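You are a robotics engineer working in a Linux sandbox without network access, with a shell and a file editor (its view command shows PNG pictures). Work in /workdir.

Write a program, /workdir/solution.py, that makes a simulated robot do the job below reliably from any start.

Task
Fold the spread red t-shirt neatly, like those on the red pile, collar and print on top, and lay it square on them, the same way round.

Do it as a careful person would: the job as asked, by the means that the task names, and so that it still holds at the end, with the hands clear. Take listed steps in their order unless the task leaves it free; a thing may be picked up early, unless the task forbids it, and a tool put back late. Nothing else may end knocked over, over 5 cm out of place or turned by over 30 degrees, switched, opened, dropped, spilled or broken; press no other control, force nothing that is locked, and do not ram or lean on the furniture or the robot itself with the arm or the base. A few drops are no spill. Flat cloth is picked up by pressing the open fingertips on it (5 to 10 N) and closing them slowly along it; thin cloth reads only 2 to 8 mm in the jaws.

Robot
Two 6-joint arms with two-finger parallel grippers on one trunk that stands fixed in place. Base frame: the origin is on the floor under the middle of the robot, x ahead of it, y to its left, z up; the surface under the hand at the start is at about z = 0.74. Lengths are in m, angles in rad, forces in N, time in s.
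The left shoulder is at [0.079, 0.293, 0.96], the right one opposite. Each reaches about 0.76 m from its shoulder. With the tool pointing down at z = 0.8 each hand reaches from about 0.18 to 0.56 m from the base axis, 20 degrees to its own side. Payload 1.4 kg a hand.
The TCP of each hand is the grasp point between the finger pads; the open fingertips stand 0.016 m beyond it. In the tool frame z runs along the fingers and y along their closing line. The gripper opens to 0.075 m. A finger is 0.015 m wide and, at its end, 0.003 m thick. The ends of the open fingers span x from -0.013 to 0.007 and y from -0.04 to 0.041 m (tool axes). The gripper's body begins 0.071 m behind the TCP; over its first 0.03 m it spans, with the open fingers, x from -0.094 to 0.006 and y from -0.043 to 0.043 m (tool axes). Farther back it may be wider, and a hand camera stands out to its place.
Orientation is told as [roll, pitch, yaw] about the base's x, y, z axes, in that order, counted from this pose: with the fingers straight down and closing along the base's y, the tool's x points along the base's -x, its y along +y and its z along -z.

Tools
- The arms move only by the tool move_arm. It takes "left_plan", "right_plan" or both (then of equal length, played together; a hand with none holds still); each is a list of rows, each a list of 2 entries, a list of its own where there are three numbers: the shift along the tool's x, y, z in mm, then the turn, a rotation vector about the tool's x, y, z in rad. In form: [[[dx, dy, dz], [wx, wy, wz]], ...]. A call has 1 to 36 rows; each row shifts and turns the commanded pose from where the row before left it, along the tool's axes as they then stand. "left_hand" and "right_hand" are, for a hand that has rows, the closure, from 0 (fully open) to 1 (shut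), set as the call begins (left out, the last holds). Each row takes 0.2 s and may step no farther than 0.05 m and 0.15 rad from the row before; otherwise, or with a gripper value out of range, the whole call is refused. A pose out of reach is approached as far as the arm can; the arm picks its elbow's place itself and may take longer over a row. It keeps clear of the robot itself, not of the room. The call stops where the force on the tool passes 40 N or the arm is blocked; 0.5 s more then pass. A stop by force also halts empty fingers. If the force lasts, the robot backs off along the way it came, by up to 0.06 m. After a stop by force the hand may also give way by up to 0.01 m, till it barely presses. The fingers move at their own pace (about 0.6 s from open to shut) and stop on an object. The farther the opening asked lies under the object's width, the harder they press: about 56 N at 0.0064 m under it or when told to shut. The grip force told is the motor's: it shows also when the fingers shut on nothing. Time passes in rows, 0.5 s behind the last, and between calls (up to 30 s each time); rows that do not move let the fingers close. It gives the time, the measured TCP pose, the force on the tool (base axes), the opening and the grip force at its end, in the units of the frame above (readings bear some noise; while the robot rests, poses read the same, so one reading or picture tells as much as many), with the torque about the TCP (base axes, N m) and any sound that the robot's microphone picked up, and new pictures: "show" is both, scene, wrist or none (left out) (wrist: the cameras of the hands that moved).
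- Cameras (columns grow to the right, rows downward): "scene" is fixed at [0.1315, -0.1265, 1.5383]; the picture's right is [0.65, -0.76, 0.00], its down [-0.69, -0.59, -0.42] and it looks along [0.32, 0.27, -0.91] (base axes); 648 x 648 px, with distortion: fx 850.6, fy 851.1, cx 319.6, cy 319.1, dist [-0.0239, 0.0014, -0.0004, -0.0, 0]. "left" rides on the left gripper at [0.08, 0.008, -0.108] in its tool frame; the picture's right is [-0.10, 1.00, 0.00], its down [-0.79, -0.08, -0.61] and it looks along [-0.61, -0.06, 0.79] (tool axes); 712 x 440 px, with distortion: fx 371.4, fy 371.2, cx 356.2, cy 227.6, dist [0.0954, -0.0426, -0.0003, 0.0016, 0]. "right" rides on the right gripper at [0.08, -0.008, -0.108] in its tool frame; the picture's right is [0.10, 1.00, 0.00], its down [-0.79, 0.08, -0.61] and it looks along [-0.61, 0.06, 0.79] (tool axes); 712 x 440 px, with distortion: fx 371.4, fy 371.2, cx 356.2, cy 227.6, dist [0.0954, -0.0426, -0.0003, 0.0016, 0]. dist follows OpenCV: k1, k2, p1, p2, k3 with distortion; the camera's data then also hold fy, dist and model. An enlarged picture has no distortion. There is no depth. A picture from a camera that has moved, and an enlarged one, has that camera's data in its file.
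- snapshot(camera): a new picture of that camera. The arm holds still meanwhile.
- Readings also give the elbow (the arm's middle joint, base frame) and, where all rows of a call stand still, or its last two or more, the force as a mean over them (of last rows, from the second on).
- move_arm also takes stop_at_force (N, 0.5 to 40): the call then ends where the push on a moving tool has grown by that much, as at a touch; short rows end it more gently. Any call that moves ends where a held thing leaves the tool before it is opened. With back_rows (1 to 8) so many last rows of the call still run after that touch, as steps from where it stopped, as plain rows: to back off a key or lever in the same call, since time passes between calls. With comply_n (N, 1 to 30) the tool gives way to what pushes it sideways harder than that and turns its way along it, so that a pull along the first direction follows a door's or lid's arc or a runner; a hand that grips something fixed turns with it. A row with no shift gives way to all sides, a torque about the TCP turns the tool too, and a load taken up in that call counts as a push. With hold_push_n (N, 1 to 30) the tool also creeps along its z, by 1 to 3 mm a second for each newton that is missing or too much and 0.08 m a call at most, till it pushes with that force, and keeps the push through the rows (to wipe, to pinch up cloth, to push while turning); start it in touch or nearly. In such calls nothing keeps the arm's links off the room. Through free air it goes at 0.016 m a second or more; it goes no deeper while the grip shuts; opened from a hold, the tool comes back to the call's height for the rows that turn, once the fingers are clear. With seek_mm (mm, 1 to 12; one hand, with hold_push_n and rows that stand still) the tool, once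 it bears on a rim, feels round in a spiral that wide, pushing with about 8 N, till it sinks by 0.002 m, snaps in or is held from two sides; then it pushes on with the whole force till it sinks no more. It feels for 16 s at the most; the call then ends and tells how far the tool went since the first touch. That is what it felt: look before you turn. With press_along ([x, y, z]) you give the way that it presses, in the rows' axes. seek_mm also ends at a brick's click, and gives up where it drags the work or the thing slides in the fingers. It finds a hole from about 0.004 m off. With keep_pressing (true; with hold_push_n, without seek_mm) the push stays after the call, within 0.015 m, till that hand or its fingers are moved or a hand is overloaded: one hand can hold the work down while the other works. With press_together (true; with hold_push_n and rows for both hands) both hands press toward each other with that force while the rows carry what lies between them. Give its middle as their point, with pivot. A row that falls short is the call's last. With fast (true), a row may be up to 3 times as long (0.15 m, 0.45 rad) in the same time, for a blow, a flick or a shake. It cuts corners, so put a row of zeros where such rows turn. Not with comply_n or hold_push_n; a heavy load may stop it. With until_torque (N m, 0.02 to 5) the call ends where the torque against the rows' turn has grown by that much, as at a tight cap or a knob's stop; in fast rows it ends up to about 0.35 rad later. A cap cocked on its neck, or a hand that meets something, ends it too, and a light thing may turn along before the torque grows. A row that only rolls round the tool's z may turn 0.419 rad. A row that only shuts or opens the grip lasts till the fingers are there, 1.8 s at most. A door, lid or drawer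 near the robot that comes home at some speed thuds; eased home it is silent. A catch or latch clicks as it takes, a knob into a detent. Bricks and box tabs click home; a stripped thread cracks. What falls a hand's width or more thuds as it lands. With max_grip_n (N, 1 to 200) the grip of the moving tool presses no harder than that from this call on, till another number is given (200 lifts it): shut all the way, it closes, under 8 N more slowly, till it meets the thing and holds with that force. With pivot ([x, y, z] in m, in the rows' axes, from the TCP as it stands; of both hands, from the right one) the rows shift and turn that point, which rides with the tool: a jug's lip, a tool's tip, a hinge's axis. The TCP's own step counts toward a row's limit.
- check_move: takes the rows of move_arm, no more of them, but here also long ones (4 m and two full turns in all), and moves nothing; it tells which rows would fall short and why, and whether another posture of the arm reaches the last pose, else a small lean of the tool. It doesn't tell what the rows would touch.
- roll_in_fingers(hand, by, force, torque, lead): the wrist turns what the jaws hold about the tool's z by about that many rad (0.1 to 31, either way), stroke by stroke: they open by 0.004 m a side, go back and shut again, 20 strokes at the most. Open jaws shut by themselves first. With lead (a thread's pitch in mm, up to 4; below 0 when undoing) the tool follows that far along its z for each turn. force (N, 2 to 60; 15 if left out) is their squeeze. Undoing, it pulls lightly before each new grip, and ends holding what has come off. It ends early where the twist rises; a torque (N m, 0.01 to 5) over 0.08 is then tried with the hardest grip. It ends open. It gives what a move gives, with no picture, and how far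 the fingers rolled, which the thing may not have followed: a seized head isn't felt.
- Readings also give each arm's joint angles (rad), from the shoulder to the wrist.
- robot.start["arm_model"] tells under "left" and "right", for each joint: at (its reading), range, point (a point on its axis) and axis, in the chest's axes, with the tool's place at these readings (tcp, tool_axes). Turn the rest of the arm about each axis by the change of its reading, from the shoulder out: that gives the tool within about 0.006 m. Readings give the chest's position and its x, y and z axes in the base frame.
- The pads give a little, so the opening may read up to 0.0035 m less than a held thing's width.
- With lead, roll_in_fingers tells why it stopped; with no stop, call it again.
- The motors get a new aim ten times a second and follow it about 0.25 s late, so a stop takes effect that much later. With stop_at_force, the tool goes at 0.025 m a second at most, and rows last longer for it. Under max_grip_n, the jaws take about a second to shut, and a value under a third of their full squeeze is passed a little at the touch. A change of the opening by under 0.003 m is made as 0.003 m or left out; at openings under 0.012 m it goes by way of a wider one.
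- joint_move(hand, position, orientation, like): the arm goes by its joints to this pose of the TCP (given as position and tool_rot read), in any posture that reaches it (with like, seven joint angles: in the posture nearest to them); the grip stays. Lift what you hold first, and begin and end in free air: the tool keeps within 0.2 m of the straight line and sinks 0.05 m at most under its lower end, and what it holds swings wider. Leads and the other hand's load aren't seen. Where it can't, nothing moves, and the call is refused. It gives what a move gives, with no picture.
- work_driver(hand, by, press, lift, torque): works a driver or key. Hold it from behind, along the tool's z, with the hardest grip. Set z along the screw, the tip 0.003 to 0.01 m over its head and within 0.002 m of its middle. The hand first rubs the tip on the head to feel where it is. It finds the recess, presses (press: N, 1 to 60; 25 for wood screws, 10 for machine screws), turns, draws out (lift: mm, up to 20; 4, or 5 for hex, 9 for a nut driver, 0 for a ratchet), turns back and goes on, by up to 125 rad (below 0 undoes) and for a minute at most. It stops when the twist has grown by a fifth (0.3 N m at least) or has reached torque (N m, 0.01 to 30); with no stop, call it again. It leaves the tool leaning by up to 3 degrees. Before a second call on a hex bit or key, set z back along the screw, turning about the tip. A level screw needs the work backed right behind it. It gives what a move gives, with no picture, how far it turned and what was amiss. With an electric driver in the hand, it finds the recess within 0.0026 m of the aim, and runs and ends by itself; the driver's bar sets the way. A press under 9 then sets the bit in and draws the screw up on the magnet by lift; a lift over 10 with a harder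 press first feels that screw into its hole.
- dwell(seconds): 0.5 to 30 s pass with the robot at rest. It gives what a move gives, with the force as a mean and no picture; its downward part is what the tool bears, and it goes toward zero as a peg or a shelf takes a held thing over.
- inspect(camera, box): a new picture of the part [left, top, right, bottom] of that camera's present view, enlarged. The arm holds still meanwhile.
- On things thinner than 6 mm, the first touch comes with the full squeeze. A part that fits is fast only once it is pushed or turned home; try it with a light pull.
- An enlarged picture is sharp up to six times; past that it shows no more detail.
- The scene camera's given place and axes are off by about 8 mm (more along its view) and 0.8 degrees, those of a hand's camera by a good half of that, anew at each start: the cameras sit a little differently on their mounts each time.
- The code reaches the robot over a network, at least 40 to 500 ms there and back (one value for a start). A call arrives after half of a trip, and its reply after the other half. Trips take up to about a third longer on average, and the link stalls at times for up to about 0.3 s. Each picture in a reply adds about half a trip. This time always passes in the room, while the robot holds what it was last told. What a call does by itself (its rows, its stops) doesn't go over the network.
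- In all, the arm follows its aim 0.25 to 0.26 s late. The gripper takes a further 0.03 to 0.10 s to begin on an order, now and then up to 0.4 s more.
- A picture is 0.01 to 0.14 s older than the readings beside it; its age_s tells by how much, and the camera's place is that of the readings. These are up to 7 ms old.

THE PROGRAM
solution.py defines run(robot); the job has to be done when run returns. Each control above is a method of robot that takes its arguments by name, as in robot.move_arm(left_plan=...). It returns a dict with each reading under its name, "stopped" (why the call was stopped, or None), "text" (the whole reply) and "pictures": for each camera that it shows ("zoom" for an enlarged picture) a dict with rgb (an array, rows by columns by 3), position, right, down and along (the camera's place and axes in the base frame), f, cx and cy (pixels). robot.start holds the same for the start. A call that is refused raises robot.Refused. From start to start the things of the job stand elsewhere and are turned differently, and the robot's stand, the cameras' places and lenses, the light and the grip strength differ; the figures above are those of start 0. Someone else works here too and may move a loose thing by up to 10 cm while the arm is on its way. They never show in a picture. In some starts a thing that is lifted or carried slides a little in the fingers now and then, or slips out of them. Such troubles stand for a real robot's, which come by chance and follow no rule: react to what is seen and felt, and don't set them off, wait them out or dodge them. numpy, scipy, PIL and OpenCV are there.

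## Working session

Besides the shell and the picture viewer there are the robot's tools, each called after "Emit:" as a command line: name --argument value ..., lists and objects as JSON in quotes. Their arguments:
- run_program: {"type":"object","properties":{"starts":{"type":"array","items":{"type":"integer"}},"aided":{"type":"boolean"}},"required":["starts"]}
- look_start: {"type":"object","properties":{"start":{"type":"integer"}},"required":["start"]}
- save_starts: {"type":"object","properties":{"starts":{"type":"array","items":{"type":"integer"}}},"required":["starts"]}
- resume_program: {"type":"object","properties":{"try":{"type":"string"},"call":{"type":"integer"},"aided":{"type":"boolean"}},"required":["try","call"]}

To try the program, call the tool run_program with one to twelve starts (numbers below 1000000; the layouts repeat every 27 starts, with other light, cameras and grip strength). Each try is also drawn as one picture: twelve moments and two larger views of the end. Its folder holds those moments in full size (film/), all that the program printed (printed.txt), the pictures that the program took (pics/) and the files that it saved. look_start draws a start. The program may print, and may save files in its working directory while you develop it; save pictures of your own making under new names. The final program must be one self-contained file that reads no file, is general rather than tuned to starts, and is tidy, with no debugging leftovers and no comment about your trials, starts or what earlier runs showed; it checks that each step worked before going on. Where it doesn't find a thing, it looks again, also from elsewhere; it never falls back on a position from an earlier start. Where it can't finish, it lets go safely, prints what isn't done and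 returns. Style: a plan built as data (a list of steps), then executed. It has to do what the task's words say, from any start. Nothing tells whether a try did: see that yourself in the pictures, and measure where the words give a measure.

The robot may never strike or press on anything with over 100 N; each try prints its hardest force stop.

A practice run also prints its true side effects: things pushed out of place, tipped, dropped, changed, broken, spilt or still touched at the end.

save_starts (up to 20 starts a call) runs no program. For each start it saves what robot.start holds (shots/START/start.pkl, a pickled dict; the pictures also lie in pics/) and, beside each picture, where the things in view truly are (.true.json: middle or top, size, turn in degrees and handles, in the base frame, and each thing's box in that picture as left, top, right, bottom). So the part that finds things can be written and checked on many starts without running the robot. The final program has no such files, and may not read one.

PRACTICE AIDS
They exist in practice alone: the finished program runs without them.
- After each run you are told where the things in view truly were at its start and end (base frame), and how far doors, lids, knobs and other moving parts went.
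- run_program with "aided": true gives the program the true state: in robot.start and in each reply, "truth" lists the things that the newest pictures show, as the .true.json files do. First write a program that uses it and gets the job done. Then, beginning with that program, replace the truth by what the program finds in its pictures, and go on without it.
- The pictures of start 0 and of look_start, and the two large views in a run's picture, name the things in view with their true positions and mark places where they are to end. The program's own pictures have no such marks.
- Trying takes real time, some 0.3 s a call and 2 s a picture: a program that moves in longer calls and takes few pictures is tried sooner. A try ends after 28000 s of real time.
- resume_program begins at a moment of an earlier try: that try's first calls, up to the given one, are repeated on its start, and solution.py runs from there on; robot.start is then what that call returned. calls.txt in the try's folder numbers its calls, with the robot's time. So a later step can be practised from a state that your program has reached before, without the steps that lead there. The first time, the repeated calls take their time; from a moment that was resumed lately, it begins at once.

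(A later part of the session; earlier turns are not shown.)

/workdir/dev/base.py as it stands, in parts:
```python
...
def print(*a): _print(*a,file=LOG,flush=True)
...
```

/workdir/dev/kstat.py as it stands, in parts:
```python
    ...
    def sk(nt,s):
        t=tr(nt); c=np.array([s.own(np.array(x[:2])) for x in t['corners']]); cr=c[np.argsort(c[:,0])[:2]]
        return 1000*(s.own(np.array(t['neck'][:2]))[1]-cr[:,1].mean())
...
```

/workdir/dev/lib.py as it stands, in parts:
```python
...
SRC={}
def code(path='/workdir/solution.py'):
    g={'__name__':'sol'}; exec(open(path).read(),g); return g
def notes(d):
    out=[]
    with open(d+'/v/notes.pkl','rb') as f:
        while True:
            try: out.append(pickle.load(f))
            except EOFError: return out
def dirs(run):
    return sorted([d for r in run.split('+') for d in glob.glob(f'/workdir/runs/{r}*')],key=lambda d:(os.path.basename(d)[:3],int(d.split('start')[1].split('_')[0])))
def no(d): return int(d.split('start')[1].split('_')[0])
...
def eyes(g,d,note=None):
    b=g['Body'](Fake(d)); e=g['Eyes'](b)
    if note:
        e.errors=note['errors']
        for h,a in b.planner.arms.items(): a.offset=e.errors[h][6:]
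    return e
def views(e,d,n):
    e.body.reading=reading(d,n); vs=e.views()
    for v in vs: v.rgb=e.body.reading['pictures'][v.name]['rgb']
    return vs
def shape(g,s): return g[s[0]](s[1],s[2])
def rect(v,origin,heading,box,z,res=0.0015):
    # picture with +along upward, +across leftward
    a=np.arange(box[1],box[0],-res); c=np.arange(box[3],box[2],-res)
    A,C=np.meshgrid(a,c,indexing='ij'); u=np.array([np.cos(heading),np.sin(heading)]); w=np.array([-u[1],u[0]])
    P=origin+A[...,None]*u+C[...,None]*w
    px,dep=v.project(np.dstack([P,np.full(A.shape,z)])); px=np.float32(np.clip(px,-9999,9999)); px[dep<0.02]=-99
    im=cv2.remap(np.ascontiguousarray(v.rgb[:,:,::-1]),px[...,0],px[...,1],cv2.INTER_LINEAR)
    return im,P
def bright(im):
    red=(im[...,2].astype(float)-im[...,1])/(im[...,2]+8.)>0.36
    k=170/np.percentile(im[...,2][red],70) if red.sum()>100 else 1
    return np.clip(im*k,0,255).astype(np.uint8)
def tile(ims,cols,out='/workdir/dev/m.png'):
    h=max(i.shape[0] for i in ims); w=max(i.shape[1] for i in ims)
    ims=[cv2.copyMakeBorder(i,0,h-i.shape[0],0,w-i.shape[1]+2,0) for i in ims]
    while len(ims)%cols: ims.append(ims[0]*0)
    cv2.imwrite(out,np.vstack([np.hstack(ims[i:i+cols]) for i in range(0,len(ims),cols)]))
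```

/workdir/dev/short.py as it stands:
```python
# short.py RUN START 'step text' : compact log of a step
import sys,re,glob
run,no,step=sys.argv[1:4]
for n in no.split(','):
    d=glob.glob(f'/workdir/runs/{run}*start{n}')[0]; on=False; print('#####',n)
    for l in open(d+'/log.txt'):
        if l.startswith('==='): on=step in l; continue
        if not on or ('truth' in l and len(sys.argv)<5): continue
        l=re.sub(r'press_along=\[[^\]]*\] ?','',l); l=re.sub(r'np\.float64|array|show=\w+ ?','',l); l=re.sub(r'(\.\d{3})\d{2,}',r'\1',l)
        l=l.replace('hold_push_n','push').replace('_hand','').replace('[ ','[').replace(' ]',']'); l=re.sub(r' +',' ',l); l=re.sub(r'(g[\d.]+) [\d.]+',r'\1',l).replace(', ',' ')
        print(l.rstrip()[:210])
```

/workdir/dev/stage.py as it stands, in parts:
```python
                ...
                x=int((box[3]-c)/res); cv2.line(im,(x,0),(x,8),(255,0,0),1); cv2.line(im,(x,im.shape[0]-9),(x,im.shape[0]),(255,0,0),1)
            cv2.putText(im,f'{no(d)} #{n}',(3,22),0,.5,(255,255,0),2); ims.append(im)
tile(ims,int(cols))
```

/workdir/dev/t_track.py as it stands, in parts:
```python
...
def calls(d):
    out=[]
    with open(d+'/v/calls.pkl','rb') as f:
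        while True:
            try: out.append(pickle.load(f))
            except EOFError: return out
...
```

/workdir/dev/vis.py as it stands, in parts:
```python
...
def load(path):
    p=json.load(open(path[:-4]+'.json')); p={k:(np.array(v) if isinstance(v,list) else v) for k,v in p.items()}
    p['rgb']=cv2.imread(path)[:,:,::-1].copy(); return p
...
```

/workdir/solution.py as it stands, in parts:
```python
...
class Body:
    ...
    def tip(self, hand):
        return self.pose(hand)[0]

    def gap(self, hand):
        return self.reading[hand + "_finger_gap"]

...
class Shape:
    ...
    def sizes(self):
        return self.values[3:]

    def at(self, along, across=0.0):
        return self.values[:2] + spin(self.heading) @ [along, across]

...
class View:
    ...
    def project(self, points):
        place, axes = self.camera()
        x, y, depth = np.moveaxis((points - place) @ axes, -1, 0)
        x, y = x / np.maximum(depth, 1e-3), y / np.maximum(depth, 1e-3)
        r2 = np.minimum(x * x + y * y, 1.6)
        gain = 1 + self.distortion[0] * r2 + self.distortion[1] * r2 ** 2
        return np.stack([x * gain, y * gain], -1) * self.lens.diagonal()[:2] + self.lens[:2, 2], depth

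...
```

View /workdir/dev/m.png

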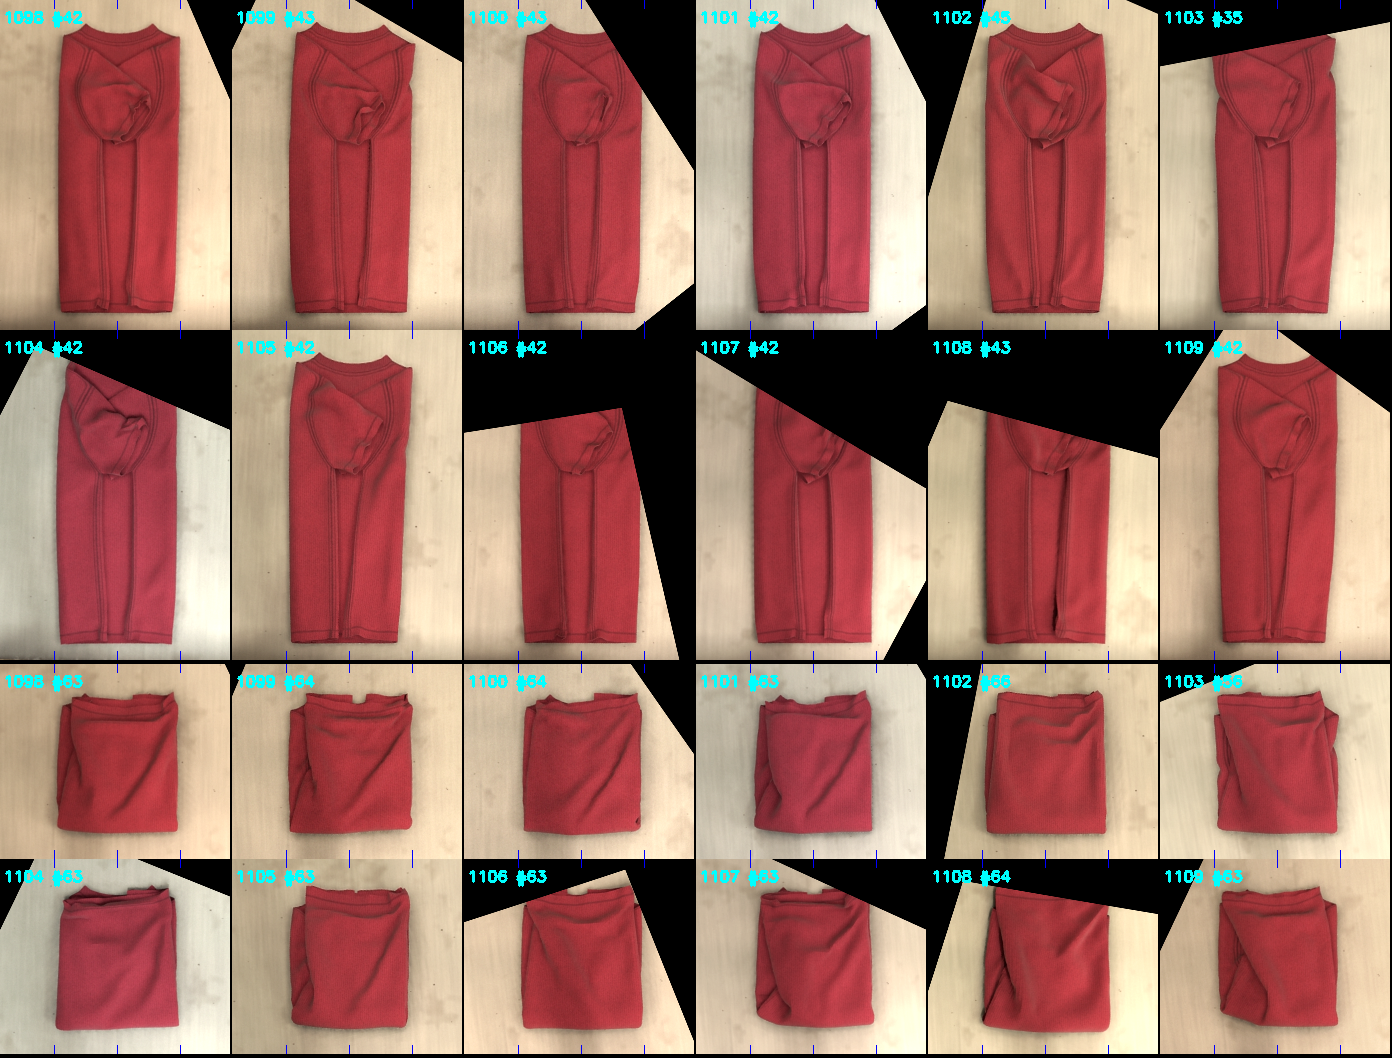

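```bash
cd /workdir/dev && for s in $(seq 1098 1109); do echo -n "$s hem: "; python3 short.py 030 $s 'fold the hem' | grep -E "left=0|left=1" | grep -E "left=1" | grep -oE "g0\.[0-9]+" | tr '\n' ' '; echo -n " crease: "; python3 short.py 030 $s 'lay the' | grep -E "left=1" | grep -oE "g0\.[0-9]+" | tr '\n' ' '; echo; done; python3 short.py 030 1108 'lay the' | cut -c1-190
```

```text
1098 hem: g0.0036 g0.0034  crease: g0.0064 g0.0035 
1099 hem: g0.0032 g0.0036  crease: g0.0072 g0.004 
1100 hem: g0.0021 g0.0038  crease: g0.0056 g0.0046 
1101 hem: g0.0023 g0.003  crease: g0.0084 g0.0065 
1102 hem: g0.0034 g0.0029  crease: g0.0068 g0.0039 
1103 hem: g0.0042 g0.0028  crease: g0.0074 g0.0043 
1104 hem: g0.0023 g0.0032  crease: g0.0044 g0.0057 
1105 hem: g0.0048 g0.0034  crease: g0.0077 g0.0041 
1106 hem: g0.0032 g0.0025  crease: g0.005 g0.0043 
1107 hem: g0.0037 g0.0036  crease: g0.0058 g0.0041 
1108 hem: g0.0046 g0.0029  crease: g0.0013 g0.0042 g0.0025 g0.0049 g0.0025 g0.0046 
1109 hem: g0.0034 g0.0034  crease: g0.0068 g0.0019 g0.008 g0.0034 
##### 1108
#92 [229.1] n=7 l [0.332 0.441 0.952] a[-1.1 -0. -0.] F[-3 -1 -2] g0.0061 | r [0.329 -0.439 0.947] a[1.09 -0.01 -0. ] F[-1 0 0] g0.0059
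 * found 0.9921 shirt [0.36 0.14 3.158 0.241 0.207 -0.063]
 * look 0.0 shirt [0.359 0.141 3.178 0.24 0.208 -0.108]
#93 [233.6] n=16 left=0.33 right=0.33 l [0.466 0.239 0.775] a[-1.53 -0.13 0.45] F[0 0 2] g0.05 | r [0.473 0.052 0.779] a[1.57 0.14 0.62] F[2 1 3] g0.05
 * approached 0.0 shirt [0.359 0.141 3.178 0.24 0.208 -0.108]
 * hover {'left': ([-0. -0.]) 'right': ([0. -0.])} shirt [0.359 0.141 3.178 0.24 0.208 -0.108]
#94 [235.0] n=2 l [0.465 0.239 0.762] a[-1.54 -0.14 0.45] F[-1 0 2] g0.05 | r [0.473 0.051 0.762] a[1.58 0.14 0.61] F[-7 -4 0] g0.05
#95 [237.6] n=10 push=6 l [0.463 0.239 0.741] a[-1.54 -0.14 0.45] F[0 1 5] g0.05 | r [0.475 0.056 0.743] a[1.58 0.13 0.62] F[2 0 4] g0.05
#96 [239.1] n=4 push=6 l [0.464 0.24 0.741] a[-1.54 -0.13 0.45] F[1 0 7] g0.0498 | r [0.475 0.056 0.743] a[1.58 0.13 0.62] F[0 -2 6] g0.05
#97 [240.8] n=5 push=6 l [0.462 0.239 0.738] a[-1.53 0.04 0.46] F[2 0 8] g0.0502 | r [0.477 0.064 0.746] a[1.6 -0.06 0.6] F[0 -1 8] g0.05
#98 [242.3] n=4 push=6 l [0.462 0.239 0.739] a[-1.53 0.04 0.46] F[-2 1 7] g0.0502 | r [0.477 0.064 0.743] a[1.6 0.06 0.62] F[-3 -4 7] g0.05
 * level {'left': ([-0.206 0.419 2.048]) 'right': ([5.044 0.234 2.223])} shirt [0.359 0.141 3.178 0.24 0.208 -0.108]
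#99 [244.4] n=4 push=6 left=1.0 right=1.0 l [0.441 0.238 0.738] a[-1.53 0.03 0.47] F[0 1 8] g0.0013 | r [0.464 0.069 0.744] a[1.61 0.05 0.65] F[4 1 9] g0.0042
 * pinched {'left': ([-0.084 -0.09]) 'right': ([-0.095 0.081])} {'left': ([-0.081 -0.094]) 'right': ([-0.083 0.081])} shirt [0.363 0.142 3.214 0.24 0.208 -0.108]
#100 [246.3] n=4 left=0.6 right=0.6 l [0.456 0.24 0.739] a[-1.52 0.05 0.47] F[-2 -1 6] g0.0304 | r [0.48 0.078 0.745] a[1.61 0.03 0.69] F[-7 -4 6] g0.0302
#101 [247.8] n=3 l [0.456 0.24 0.821] a[-1.52 0.04 0.48] F[-4 0 -2] g0.0304 | r [0.48 0.074 0.81] a[1.6 0.02 0.68] F[1 1 0] g0.03
#102 [251.2] n=13 l [0.33 0.441 0.944] a[-1.1 -0. 0.] F[2 -1 0] g0.0304 | r [0.327 -0.437 0.944] a[1.1 -0. -0.01] F[-4 1 -3] g0.03
 * found 0.9916 shirt [0.363 0.142 3.214 0.24 0.208 -0.108]
 * look 0.0 shirt [0.361 0.143 3.252 0.235 0.207 -0.107]
#103 [256.4] n=18 left=0.28 right=0.33 l [0.457 0.247 0.768] a[-1.46 -0.13 0.44] F[-3 0 2] g0.0543 | r [0.48 0.064 0.772] a[1.61 0.13 0.7] F[-3 -2 1] g0.0502
 * approached 0.0 shirt [0.361 0.143 3.252 0.235 0.207 -0.107]
 * hover {'left': ([0. -0.]) 'right': ([0. 0.])} shirt [0.361 0.143 3.252 0.235 0.207 -0.107]
#104 [257.8] n=2 l [0.457 0.248 0.762] a[-1.46 -0.13 0.44] F[0 0 2] g0.0543 | r [0.478 0.063 0.764] a[1.62 0.14 0.7] F[-7 -3 1] g0.0502
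#105 [260.4] n=10 push=6 l [0.455 0.249 0.741] a[-1.46 -0.13 0.45] F[-1 0 6] g0.0543 | r [0.479 0.067 0.744] a[1.62 0.13 0.7] F[-2 -3 4] g0.05
#106 [261.8] n=4 push=6 l [0.455 0.249 0.741] a[-1.46 -0.13 0.45] F[0 0 7] g0.0541 | r [0.479 0.067 0.743] a[1.62 0.13 0.7] F[-3 -3 6] g0.05
#107 [263.6] n=5 push=6 l [0.454 0.248 0.738] a[-1.46 0.04 0.47] F[2 1 9] g0.0545 | r [0.482 0.08 0.747] a[1.62 -0.06 0.75] F[1 -1 7] g0.0502
#108 [265.2] n=5 push=6 l [0.454 0.248 0.738] a[-1.45 0.02 0.47] F[-4 1 8] g0.0545 | r [0.483 0.08 0.742] a[1.59 0.09 0.72] F[-4 -3 7] g0.0502
 * level {'left': ([-0.197 0.075 0.786]) 'right': ([5.577 -0.915 0.328])} shirt [0.361 0.143 3.252 0.235 0.207 -0.107]
#109 [266.7] n=4 push=6 left=1.0 right=1.0 l [0.445 0.247 0.738] a[-1.45 0.06 0.48] F[3 2 7] g0.0025 | r [0.474 0.083 0.744] a[1.6 0.06 0.76] F[3 0 6] g0.0049
 * pinched {'left': ([-0.092 -0.086]) 'right': ([-0.089 0.081])} {'left': ([-0.074 -0.094]) 'right': ([-0.072 0.077])} shirt [0.372 0.145 3.336 0.235 0.207 -0.107]
#110 [268.5] n=4 left=0.6 right=0.6 l [0.459 0.249 0.739] a[-1.45 0.08 0.5] F[-6 0 6] g0.0304 | r [0.492 0.099 0.744] a[1.61 0.03 0.8] F[-6 -4 7] g0.03
#111 [269.8] n=3 l [0.46 0.25 0.815] a[-1.44 0.08 0.5] F[-1 -1 -1] g0.0304 | r [0.492 0.098 0.806] a[1.58 0.02 0.78] F[-2 -2 -1] g0.03
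#112 [273.3] n=13 l [0.33 0.442 0.947] a[-1.1 -0. -0.01] F[2 0 0] g0.0304 | r [0.326 -0.437 0.948] a[1.1 -0. -0.02] F[-5 1 -2] g0.03
 * found 0.9356 shirt [0.372 0.145 3.336 0.235 0.207 -0.107]
 * look 0.0 shirt [0.371 0.147 3.407 0.23 0.206 -0.097]
#113 [278.5] n=20 left=0.23 right=0.33 l [0.449 0.262 0.77] a[-1.31 -0.12 0.45] F[0 0 1] g0.0583 | r [0.497 0.087 0.773] a[1.65 0.13 0.9] F[-7 -2 0] g0.05
 * approached 0.0 shirt [0.371 0.147 3.407 0.23 0.206 -0.097]
 * hover {'left': ([0. 0.]) 'right': ([-0. 0.])} shirt [0.371 0.147 3.407 0.23 0.206 -0.097]
#114 [280.3] n=4 l [0.448 0.263 0.761] a[-1.31 -0.12 0.44] F[0 0 1] g0.0583 | r [0.496 0.086 0.759] a[1.62 0.14 0.83] F[-9 -5 1] g0.05
#115 [283.0] n=10 push=6 l [0.445 0.264 0.741] a[-1.31 -0.13 0.45] F[0 1 6] g0.0581 | r [0.496 0.092 0.745] a[1.62 0.13 0.83] F[4 -1 4] g0.05
#116 [284.5] n=4 push=6 l [0.445 0.264 0.741] a[-1.31 -0.12 0.45] F[1 1 8] g0.0581 | r [0.497 0.092 0.744] a[1.62 0.13 0.84] F[-5 -5 6] g0.0498
#117 [286.4] n=6 push=6 l [0.444 0.263 0.739] a[-1.29 0.03 0.48] F[1 2 10] g0.0583 | r [0.499 0.105 0.746] a[1.62 -0.06 0.77] F[1 -1 7] g0.05
#118 [288.1] n=5 push=6 l [0.444 0.263 0.738] a[-1.29 -0.01 0.47] F[-4 0 7] g0.0581 | r [0.501 0.104 0.742] a[1.48 0.08 0.72] F[-8 -7 7] g0.0502
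 * level {'left': ([0.029 0.453 0.066]) 'right': ([3.764 -0.18  -0.443])} shirt [0.371 0.147 3.407 0.23 0.206 -0.097]
#119 [289.6] n=4 push=6 left=1.0 right=1.0 l [0.437 0.261 0.738] a[-1.29 0.04 0.49] F[1 3 10] g0.0025 | r [0.491 0.109 0.745] a[1.49 0.04 0.76] F[4 1 6] g0.0046
 * pinched {'left': ([-0.089 -0.086]) 'right': ([-0.089 0.074])} {'left': ([-0.068 -0.093]) 'right': ([-0.072 0.075])} shirt [0.382 0.149 3.484 0.23 0.206 -0.097]
#120 [291.1] n=2 l [0.43 0.261 0.766] a[-1.29 0.03 0.49] F[0 -1 -3] g0.0025 | r [0.488 0.113 0.751] a[1.49 0.04 0.77] F[-3 -2 0] g0.0046
 * raised 0.0 shirt [0.382 0.149 3.484 0.23 0.206 -0.097]
#121 [298.1] n=29 l [0.285 -0.04 0.82] a[-1.59 0.11 0.49] F[3 -3 -1] g0.0023 | r [0.275 -0.214 0.826] a[1.55 -0.12 0.76] F[4 -1 -1] g0.0044
 * nearly shirt [0.382 0.149 3.484 0.23 0.206 -0.097]
#122 [299.6] n=3 l [0.246 -0.041 0.801] a[-1.59 0.1 0.5] F[3 -3 0] g0.0023 | r [0.236 -0.214 0.8 ] a[1.55 -0.11 0.76] F[0 2 1] g0.0044
#123 [300.4] n=1 l [0.243 -0.043 0.801] a[-1.6 0.1 0.49] F[2 -1 0] g0.0023 | r [0.235 -0.213 0.8 ] a[1.55 -0.09 0.77] F[-1 0 0] g0.0044
 * draped shirt [0.334 -0.137 -0.026 0.23 0.206 -0.097]
#124 [302.0] n=4 left=0.53 right=0.53 l [0.217 -0.043 0.804] a[-1.62 0.06 0.48] F[-1 0 -1] g0.0352 | r [0.209 -0.21 0.801] a[1.64 0.08 0.74] F[-1 -1 0] g0.0353
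#125 [303.5] n=4 l [0.211 -0.044 0.895] a[-1.62 0.07 0.48] F[1 -2 -2] g0.0352 | r [0.199 -0.209 0.889] a[1.65 0.09 0.73] F[0 1 -2] g0.0353
#126 [306.9] n=12 l [0.329 0.439 0.947] a[-1.1 0. -0.] F[-4 -1 -2] g0.0352 | r [0.329 -0.439 0.949] a[1.1 0. 0.] F[-5 2 -2] g0.0353
 * laid shirt [0.334 -0.137 -0.026 0.23 0.206 -0.097]
#127 [308.1] n=1 l [0.33 0.439 0.948] a[-1.1 -0. -0.] F[-2 -1 -2] g0.0352 | r [0.329 -0.44 0.949] a[1.1 0.01 -0. ] F[-4 1 -1] g0.0353
#128 [311.5] n=12 left=0.92 l [0.282 -0.065 0.971] a[-1.06 0.03 0.18] F[-1 4 -2] g0.0065 | r [0.33 -0.441 0.95] a[1.1 0. -0.] F[-2 0 -3] g0.0353
#129 [314.8] n=12 right=0.92 l [0.33 0.441 0.952] a[-1.1 0. -0.] F[0 0 1] g0.0065 | r [0.256 -0.178 0.968] a[0.58 -0. -0.18] F[-3 -2 -1] g0.0067
 * found 0.7937 shirt [0.326 -0.134 -0.026 0.23 0.2 0.073]
 * pile shirt [0.32 -0.131 0.026 0.227 0.202 0.082] pile [0.32 -0.131 0.026 0.227 0.202 0.082]
 * checked 0.0004 0.003 shirt [0.32 -0.131 0.026 0.227 0.202 0.082]
```

```bash
cd /workdir/dev && cat > near.py <<'EOF'
from lib import *
run,what,cam=sys.argv[1:4]; ims=[]
for d in dirs(run):
    g=code(d+'/solution.py'); cur=''
    sel=[]
    for nt in notes(d):
        if nt['what'].startswith('==='): cur=nt['what']
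        elif 'lay the' in cur and nt['what']==what: sel.append(nt)
    if not sel: continue
    nt=sel[-1]; e=eyes(g,d,nt); s=shape(g,nt['shapes'][1]); n=nt['n']
    v=[v for v in views(e,d,n) if v.name==cam][0]
    im,P=rect(v,s.values[:2],s.heading,(-.17,.17,-.165,.165),0.8,0.001); im=bright(im)
    cv2.putText(im,f'{no(d)} #{n}',(3,22),0,.5,(255,255,0),2); ims.append(im)
tile(ims,4)
EOF
python3 near.py 030 nearly scene
```

```text
(no output)
```

View /workdir/dev/m.png

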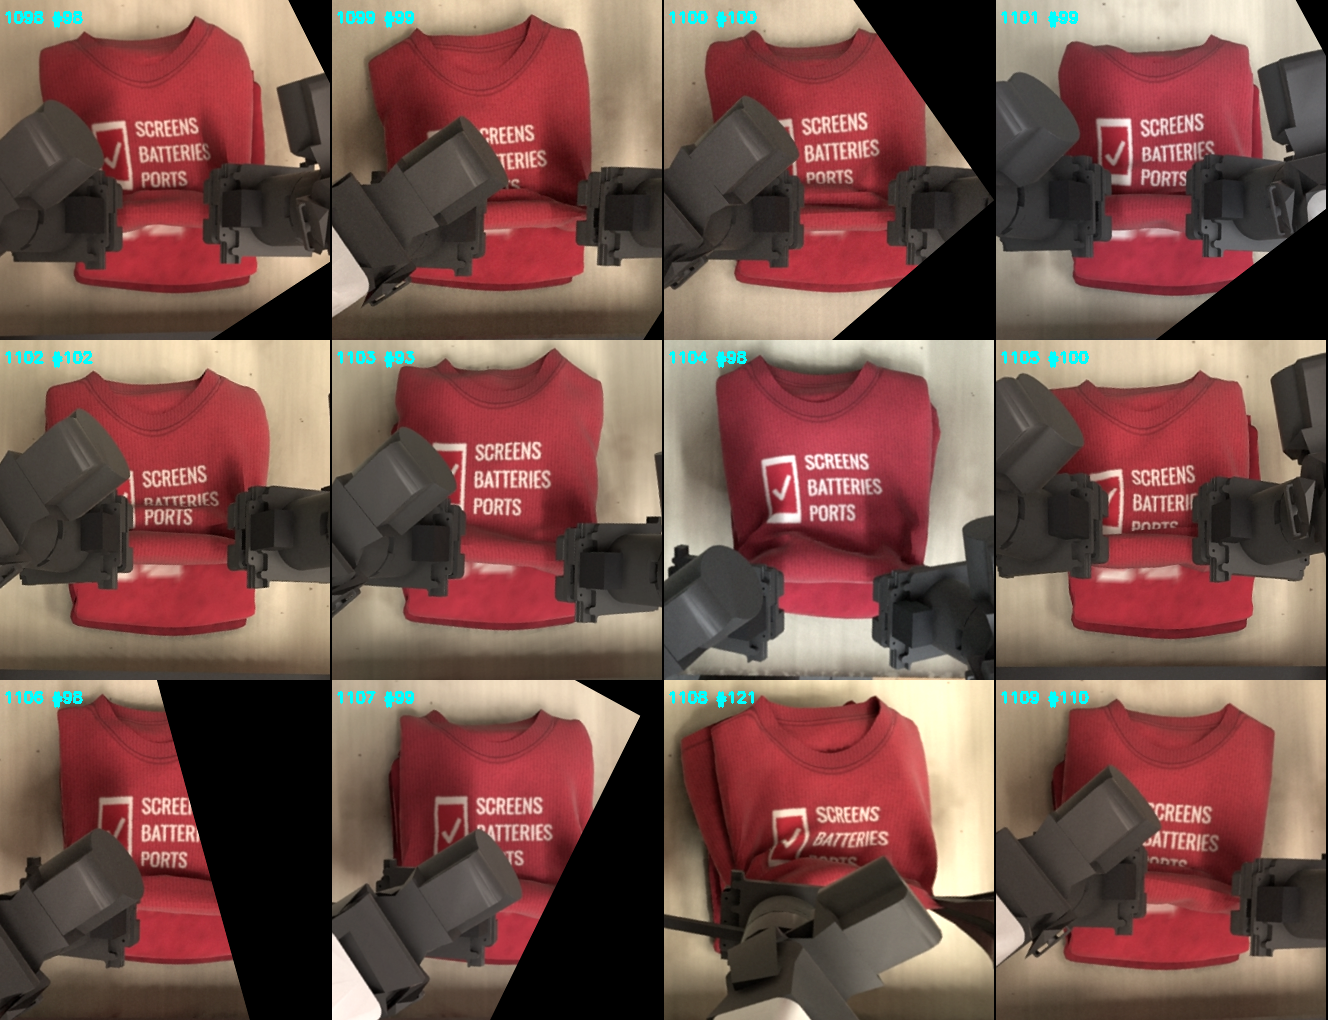

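```bash
cd /workdir/dev && python3 - <<'EOF'
from lib import *
ims=[]
for d in dirs('030'):
    if no(d) not in (1098,1103,1106,1109): continue
    nt=[n for n in notes(d) if n['what']=='nearly'][-1]
    for cam in('left','right'): ims.append(bright(cv2.imread(f"{d}/v/{nt['n']:03d}_{cam}.png")))
tile([cv2.resize(i,None,fx=.9,fy=.9) for i in ims],2)
EOF
```

```text
(no output)
```

View /workdir/dev/m.png

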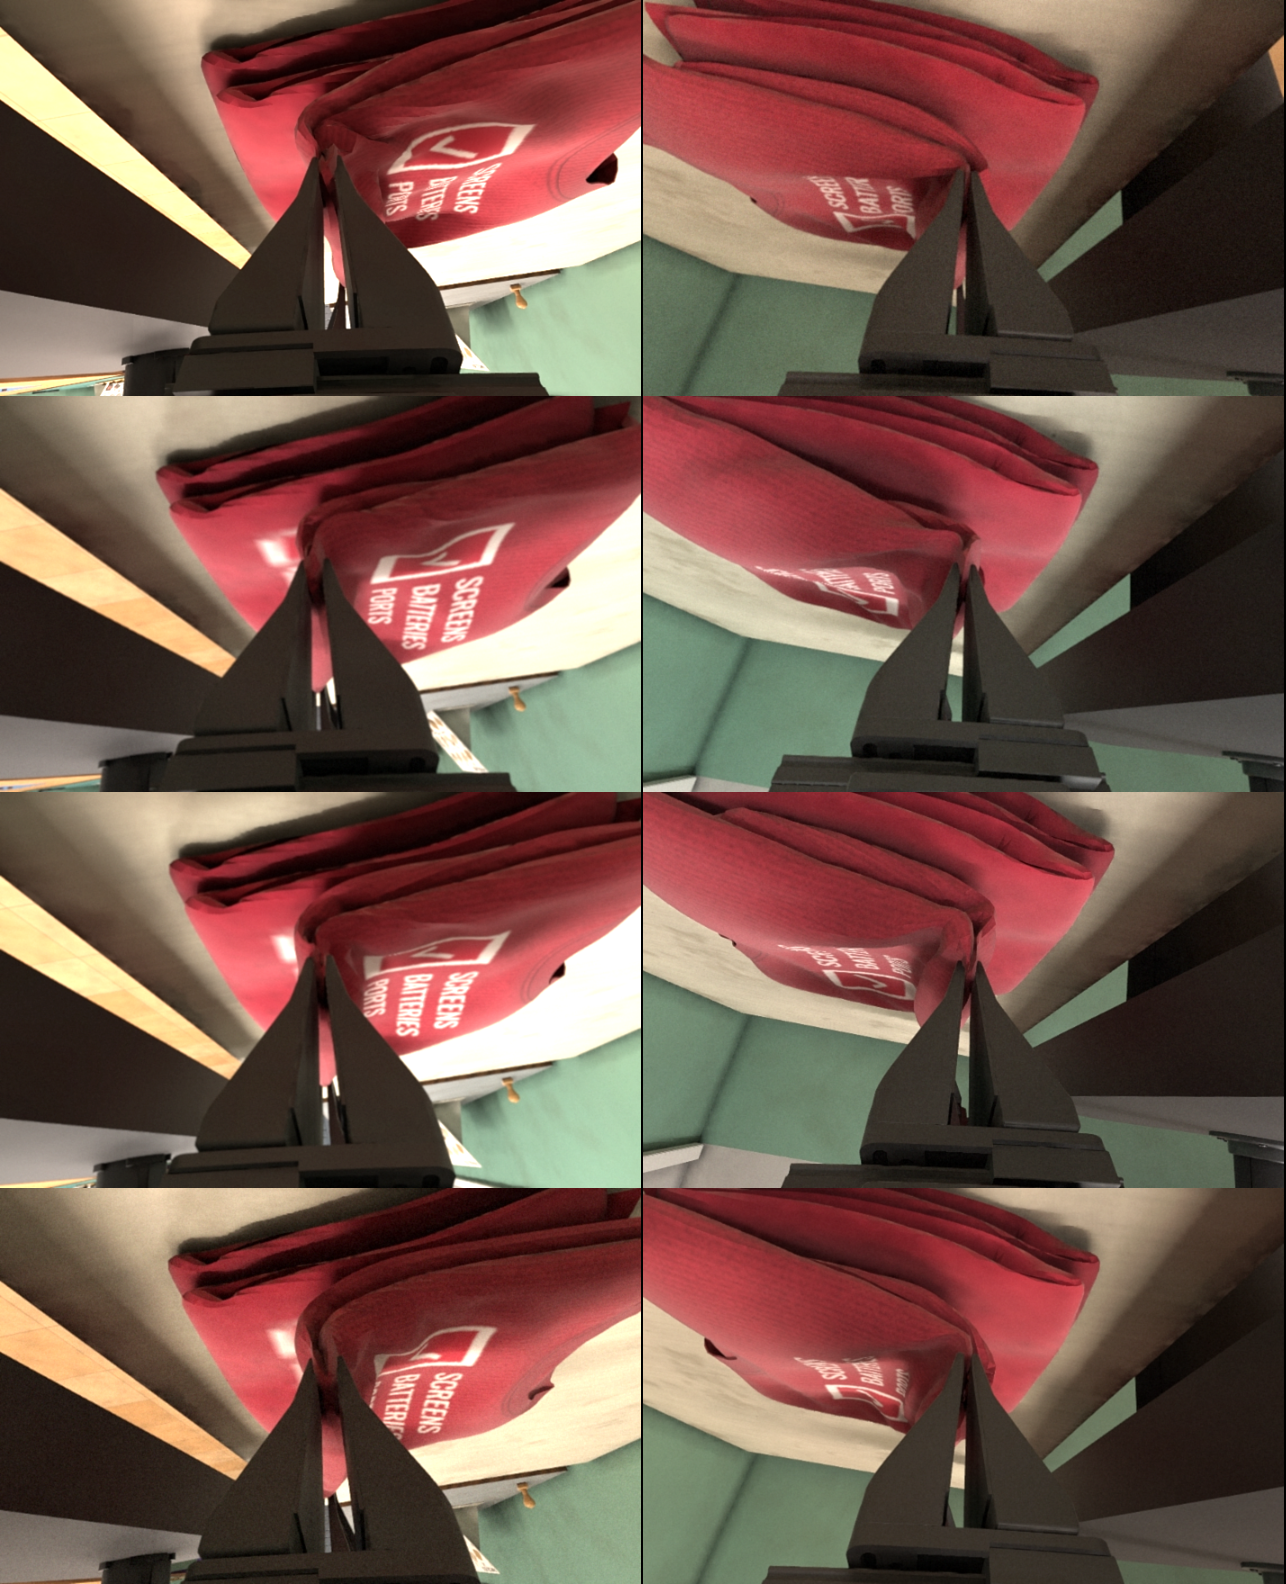

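```bash
cd /workdir/dev && cat kstat.py; cat > sk.py <<'EOF'
from lib import *
def calls_of(d):
    out=[]
    with open(d+'/v/calls.pkl','rb') as f:
        while True:
            try: out.append(pickle.load(f))
            except EOFError: return out
print('start | inner along diff (l-r; + = left nearer crease) | close motion l,r | gaps | dz,dx at nearly | dx end | -> neck across rel hands mid at end, crease angle')
R=[]
for d in dirs(sys.argv[1]):
    g=code(d+'/solution.py'); cur=''; got={}
    for nt in notes(d):
        if nt['what'].startswith('==='): cur=nt['what']
        elif 'lay the' in cur: got[nt['what']]=nt
    if 'laid' not in got: continue
    C=calls_of(d); e=eyes(g,d,got['laid'])
    def tips(n):
        e.body.reading=C[n-1][1]; return e.body.tip('left'),e.body.tip('right')
    pk=shape(g,got['hover']['shapes'][0]); n=got['pinched']['n']
    u=-np.array([np.cos(pk.heading),np.sin(pk.heading)]); w=np.array([-u[1],u[0]])
    l0,r0=tips(n-1); l1,r1=tips(n); gaps=[e.body.gap(h) for h in('left','right')]
    ln,rn=tips(got['nearly']['n']); le,re_=tips(got['draped']['n'])
    t=got['laid']['truth']['small red t-shirt']; th=got['hover']['truth']['small red t-shirt']; tp=got['pinched']['truth']['small red t-shirt']
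    c=np.array(t['corners'])[:,:2]; near=c[np.argsort(c[:,0])[:2]]; near=near[np.argsort(near[:,1])]
    ang=np.degrees(np.arctan2(-(near[1]-near[0])[0],(near[1]-near[0])[1]))
    ch=np.array(th['corners'])[:,:2]; far=ch[np.argsort(ch[:,0])[2:]]; far=far[np.argsort(far[:,1])]
    # true crease corners at hover
    bl=(far[1]-l0[:2])@u; br=(far[0]-r0[:2])@u
    neck=t['neck'][1]-(le[1]+re_[1])/2
    nh=(np.array(th['neck'][:2])-(l0[:2]+r0[:2])/2)@w; npn=(np.array(tp['neck'][:2])-(l1[:2]+r1[:2])/2)@w
    row=np.array([(l0-r0)[:2]@u,bl,br,(l1-l0)[:2]@u,(r1-r0)[:2]@u,(l1-l0)[:2]@w,(r1-r0)[:2]@w,gaps[0],gaps[1],(ln-rn)[2],(ln-rn)[0],(le-re_)[0],(l1-r1)[2],nh,npn,neck])*1000
    R.append(np.r_[row,ang]); print(no(d),' '.join(f'{x:6.1f}' for x in R[-1]))
R=np.array(R); names='dalong bl br mvl mvr latl latr gl gr dz dx dxend dzpinch neckhover neckpinched NECK ANG'.split()
print('    ',' '.join(f'{n:>6}' for n in names))
print('mean',' '.join(f'{x:6.1f}' for x in R.mean(0))); print('sd  ',' '.join(f'{x:6.1f}' for x in R.std(0)))
for k in(-2,-1): print('corr',' '.join(f'{np.corrcoef(R[:,i],R[:,k])[0,1]:6.2f}' for i in range(R.shape[1])))
np.save('/tmp/sk.npy',R)
EOF
python3 sk.py 028+030
```

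```text
import sys,re
from lib import *
print('start lead(mm) | hover-frame packet flare, truth neck across in packet frame at look / pinched | final: neck-mid across, crease angle, hem corner sep, hem mid | pile yaw true/est')
for d in dirs(sys.argv[1]):
    g=code(d+'/solution.py'); cur=''; got={}
    for nt in notes(d):
        if nt['what'].startswith('==='): cur=nt['what']
        elif 'lay the' in cur: got.setdefault(nt['what'],[]).append(nt)
    if 'laid' not in got: continue
    L=open(d+'/log.txt').read().split('=== lay the')[1].split('===')[0]
    m=re.findall(r'\* pair (\S+)',L); lead=float(m[-1])*1000 if m else np.nan
    def tr(nt): return nt['truth']['small red t-shirt']
    a=got['look'][-1]; s=shape(g,a['shapes'][0]); b=got['pinched'][-1]; s2=shape(g,b['shapes'][0])
    nt=got['laid'][-1]; t=tr(nt); p=shape(g,nt['shapes'][1]); pt=[v for k,v in nt['truth'].items() if 'folded' in k][0]
    c=np.array([p.own(np.array(x[:2])) for x in t['corners']]); near=c[np.argsort(c[:,0])[:2]]; near=near[np.argsort(near[:,1])]; far=c[np.argsort(c[:,0])[2:]]
    hem=np.array([p.own(np.array(x[:2])) for x in t['own_corners'][:2]])
    neck=p.own(np.array(t['neck'][:2]))
    def sk(nt,s):
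        t=tr(nt); c=np.array([s.own(np.array(x[:2])) for x in t['corners']]); cr=c[np.argsort(c[:,0])[:2]]
        return 1000*(s.own(np.array(t['neck'][:2]))[1]-cr[:,1].mean())
    print(no(d),f"lead {lead:5.1f} | neck-crease across {sk(a,s):5.1f} {sk(b,s2):5.1f} turn {np.degrees(s2.heading-s.heading):5.1f} | final {1000*(neck[1]-near[:,1].mean()):5.1f} crease {np.degrees(np.arctan2(near[0,0]-near[1,0],near[1,1]-near[0,1])):5.1f} nearmid {1000*near[:,1].mean():5.1f} hem sep {1000*abs(hem[0,1]-hem[1,1]):4.0f} hem mid {1000*(hem[:,1].mean()-near[:,1].mean()):5.1f} | yaw {pt['yaw']+90:5.1f} {np.degrees(p.heading):5.1f}")
start | inner along diff (l-r; + = left nearer crease) | close motion l,r | gaps | dz,dx at nearly | dx end | -> neck across rel hands mid at end, crease angle
1074   -3.0   19.0   11.2  -16.5  -13.1   -2.0    6.3    7.5    5.4   -3.6    4.5    5.1   -1.5    0.1   -4.1    1.1   -2.4
1075   -1.1    4.5    9.4  -11.4   -6.9   -2.2    4.8    5.9    4.3    6.7   -2.4   -1.1    0.5    5.2    1.4   30.7    5.7
1076   -7.2   26.1   -8.3  -19.0  -11.3   -1.1    3.6    8.7    5.1  -11.0   10.9   12.3   -4.0   -0.9    1.2   -9.4   -5.1
1077   -2.5    3.8   -2.4  -11.6   -9.6   -0.3    5.7    3.7    5.3    1.1   -4.3   -6.1    5.7    4.5   -4.0    5.7    4.5
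1078   -2.2   10.6    7.6  -12.4  -13.3   -2.0    5.5    8.9    5.9    3.5   -4.0   -4.4   -4.0   -5.6   -4.5   -4.2    0.6
1079   -1.7   15.4    9.5  -15.9  -13.4   -2.1    4.9    4.4    5.6    5.3    5.0    2.1   -4.8   -7.9   -9.3   -4.3   -2.6
1080   -1.5    8.7   14.9  -20.9  -12.0   -4.3    6.6    6.7    4.8   -2.6    2.6    1.7    7.0   -2.6  -10.6   25.9    1.4
1081   -4.8   19.0   20.6  -12.8  -13.8   -0.8    5.3    4.5    6.3    2.9   -1.6   -6.1    3.1  -13.2  -14.4    6.9    3.1
1082   -5.4   16.4   -7.2  -15.5   -9.3   -0.8    5.5    6.2    3.8   -7.2    4.2    3.1  -13.4  -12.9  -13.3  -21.7   -4.6
1083   -6.9    9.6   18.9   -8.7   -5.9   -1.5    7.6    4.0    5.5   -1.6    4.4   -0.6   -4.8   -6.6   -9.1   14.6   -1.2
1084   -7.2   13.0    9.9  -13.4  -14.8   -2.1    7.3    7.0    6.2    1.1    3.8    1.0   -3.2  -15.3  -17.9   -4.8   -0.8
1085   -3.0    5.1   13.8  -10.1  -11.4   -1.5    6.0    5.3    5.7    1.3    4.5    1.9   -2.1  -16.1  -18.6   11.3    2.3
1098   -2.3    4.7    4.1  -14.8  -11.7   -0.9    4.2    6.4    3.5   -3.0   10.7   10.4    5.7   -4.9   -9.3   17.9    2.2
1099   -3.0    0.7    7.9  -15.5  -18.3   -1.6    4.4    7.2    4.0   -1.2    7.2    7.9   -1.2  -15.0  -16.2   11.2    2.8
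1100   -1.2   -1.7   11.4  -12.4  -10.8   -2.4    3.9    5.6    4.6    0.1   12.0   10.6    5.7   -5.2   -7.8   13.3    2.4
1101   -3.8   17.7    4.7  -15.4  -14.1   -1.8    7.6    8.4    6.5   -1.0    3.7    8.2   -3.2   -8.6  -12.7   -8.5   -2.5
1102   -2.1   14.1   11.6  -14.5  -10.7   -1.0    4.8    6.8    3.9   -4.5    6.5    2.0    1.9    4.0   -1.5   27.0    3.6
1103   -7.6   14.2   -6.4  -12.3  -11.1   -1.3    4.5    7.4    4.3   -0.6    4.5    5.2   -7.9    5.8    4.4  -15.0   -6.8
1104   -5.6    3.6   -4.0  -10.7   -8.6   -0.7    5.4    4.4    5.7   -3.8    8.0    0.9    0.1    0.2   -1.4   19.1    4.2
1105   -3.7   10.9    1.5  -13.6  -10.6   -0.5    5.9    7.7    4.1   -0.9    4.8    4.9   -6.1   -7.7  -15.0    6.5    1.2
1106   -8.4   11.3    2.5  -13.1   -7.8   -0.6    4.9    5.0    4.3   -1.0    6.9    3.8   -8.0    0.5   -0.8    3.3   -1.5
1107   -5.3   16.6    4.2  -11.7   -8.1   -1.1    5.2    5.8    4.1   -2.5    6.0    8.4    0.2   -1.6   -6.6   -4.0   -0.0
1108  -13.0   20.9    0.2   -8.1   -8.6   -0.4    7.5    2.5    4.6   -5.9    9.7    8.2   -6.6  -17.0  -29.5  -10.0    3.5
1109   -6.6   13.7   -5.0  -12.7  -12.2   -1.3    4.3    8.0    3.4   -1.8    8.7    6.5   -8.9   -3.6   -7.4  -32.6   -8.2
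     dalong     bl     br    mvl    mvr   latl   latr     gl     gr     dz     dx  dxend dzpinch neckhover neckpinched   NECK    ANG
mean   -4.5   11.6    5.4  -13.5  -11.1   -1.4    5.5    6.2    4.9   -1.3    4.8    3.6   -2.1   -5.2   -8.6    3.3    0.1
sd      2.8    6.8    8.0    2.9    2.7    0.9    1.2    1.7    0.9    3.8    4.3    4.9    5.1    6.9    7.6   15.3    3.6
corr   0.53  -0.57   0.57  -0.00   0.17  -0.27  -0.01  -0.25   0.04   0.25  -0.14  -0.25   0.72   0.24   0.14   1.00   0.79
corr   0.34  -0.53   0.43   0.30   0.13   0.03   0.11  -0.47   0.11   0.30  -0.25  -0.35   0.67  -0.05  -0.21   0.79   1.00
```

```bash
cd /workdir/dev && python3 - <<'EOF'
from lib import *
ims=[]
for d in dirs('030'):
    if no(d) not in (1100,1103,1104,1109): continue
    g=code(d+'/solution.py')
    nt=[n for n in notes(d) if n['what']=='hover'][-1]; e=eyes(g,d,nt); s=shape(g,nt['shapes'][0])
    vs={v.name:v for v in views(e,d,nt['n'])}
    for cam in('left','right'):
        v=vs[cam]; im=bright(np.ascontiguousarray(v.rgb[:,:,::-1]))
        for z,c in zip(s.heights,((0,255,255),(255,255,0))):
            P=np.array([[*s.at(-s.sizes[0]/2,a),z] for a in np.linspace(-.1,.1,41)])
            for p in v.project(P)[0]: cv2.circle(im,np.int32(p).tolist(),1,c,-1)
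        cv2.putText(im,f'{no(d)} {cam}',(3,22),0,.6,(255,255,0),2)
        ims.append(im)
tile([cv2.resize(i,None,fx=.9,fy=.9) for i in ims],2)
EOF
```

```text
(no output)
```

View /workdir/dev/m.png

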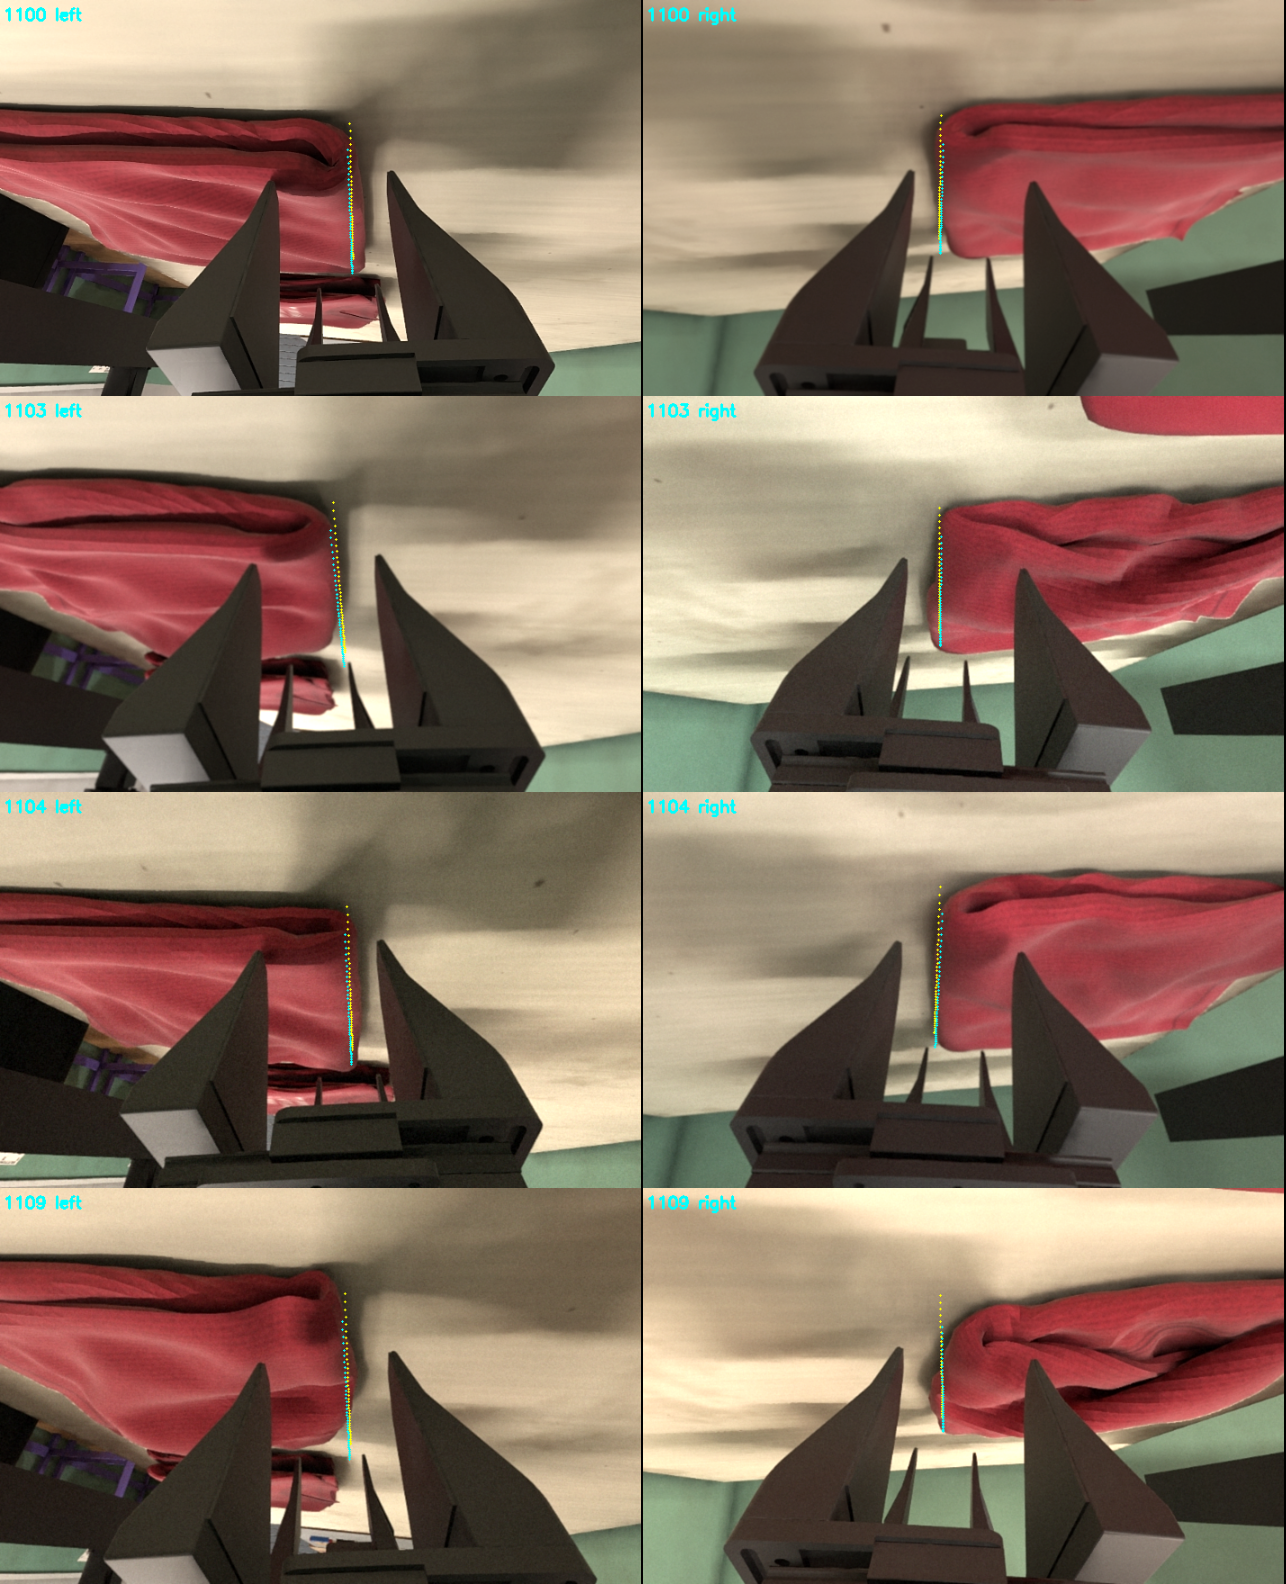

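```bash
cd /workdir/dev && for r in 022 023 024 025 026 027 028; do echo -n "$r: "; cat ../runs/${r}_*/log.txt 2>/dev/null | grep -oE "^  \* (hanging|beyond|nearly|draped|laid)" | sort | uniq -c | tr '\n' ' '; echo; done
```

```text
022:      12   * beyond      12   * draped      12   * hanging      12   * laid 
023: 
024:      11   * beyond      11   * draped      11   * hanging      11   * laid 
025:      12   * beyond      12   * draped      12   * hanging      12   * laid 
026: 
027:       5   * beyond       8   * draped       5   * hanging       8   * laid 
028:      12   * draped      12   * laid      12   * nearly 
```

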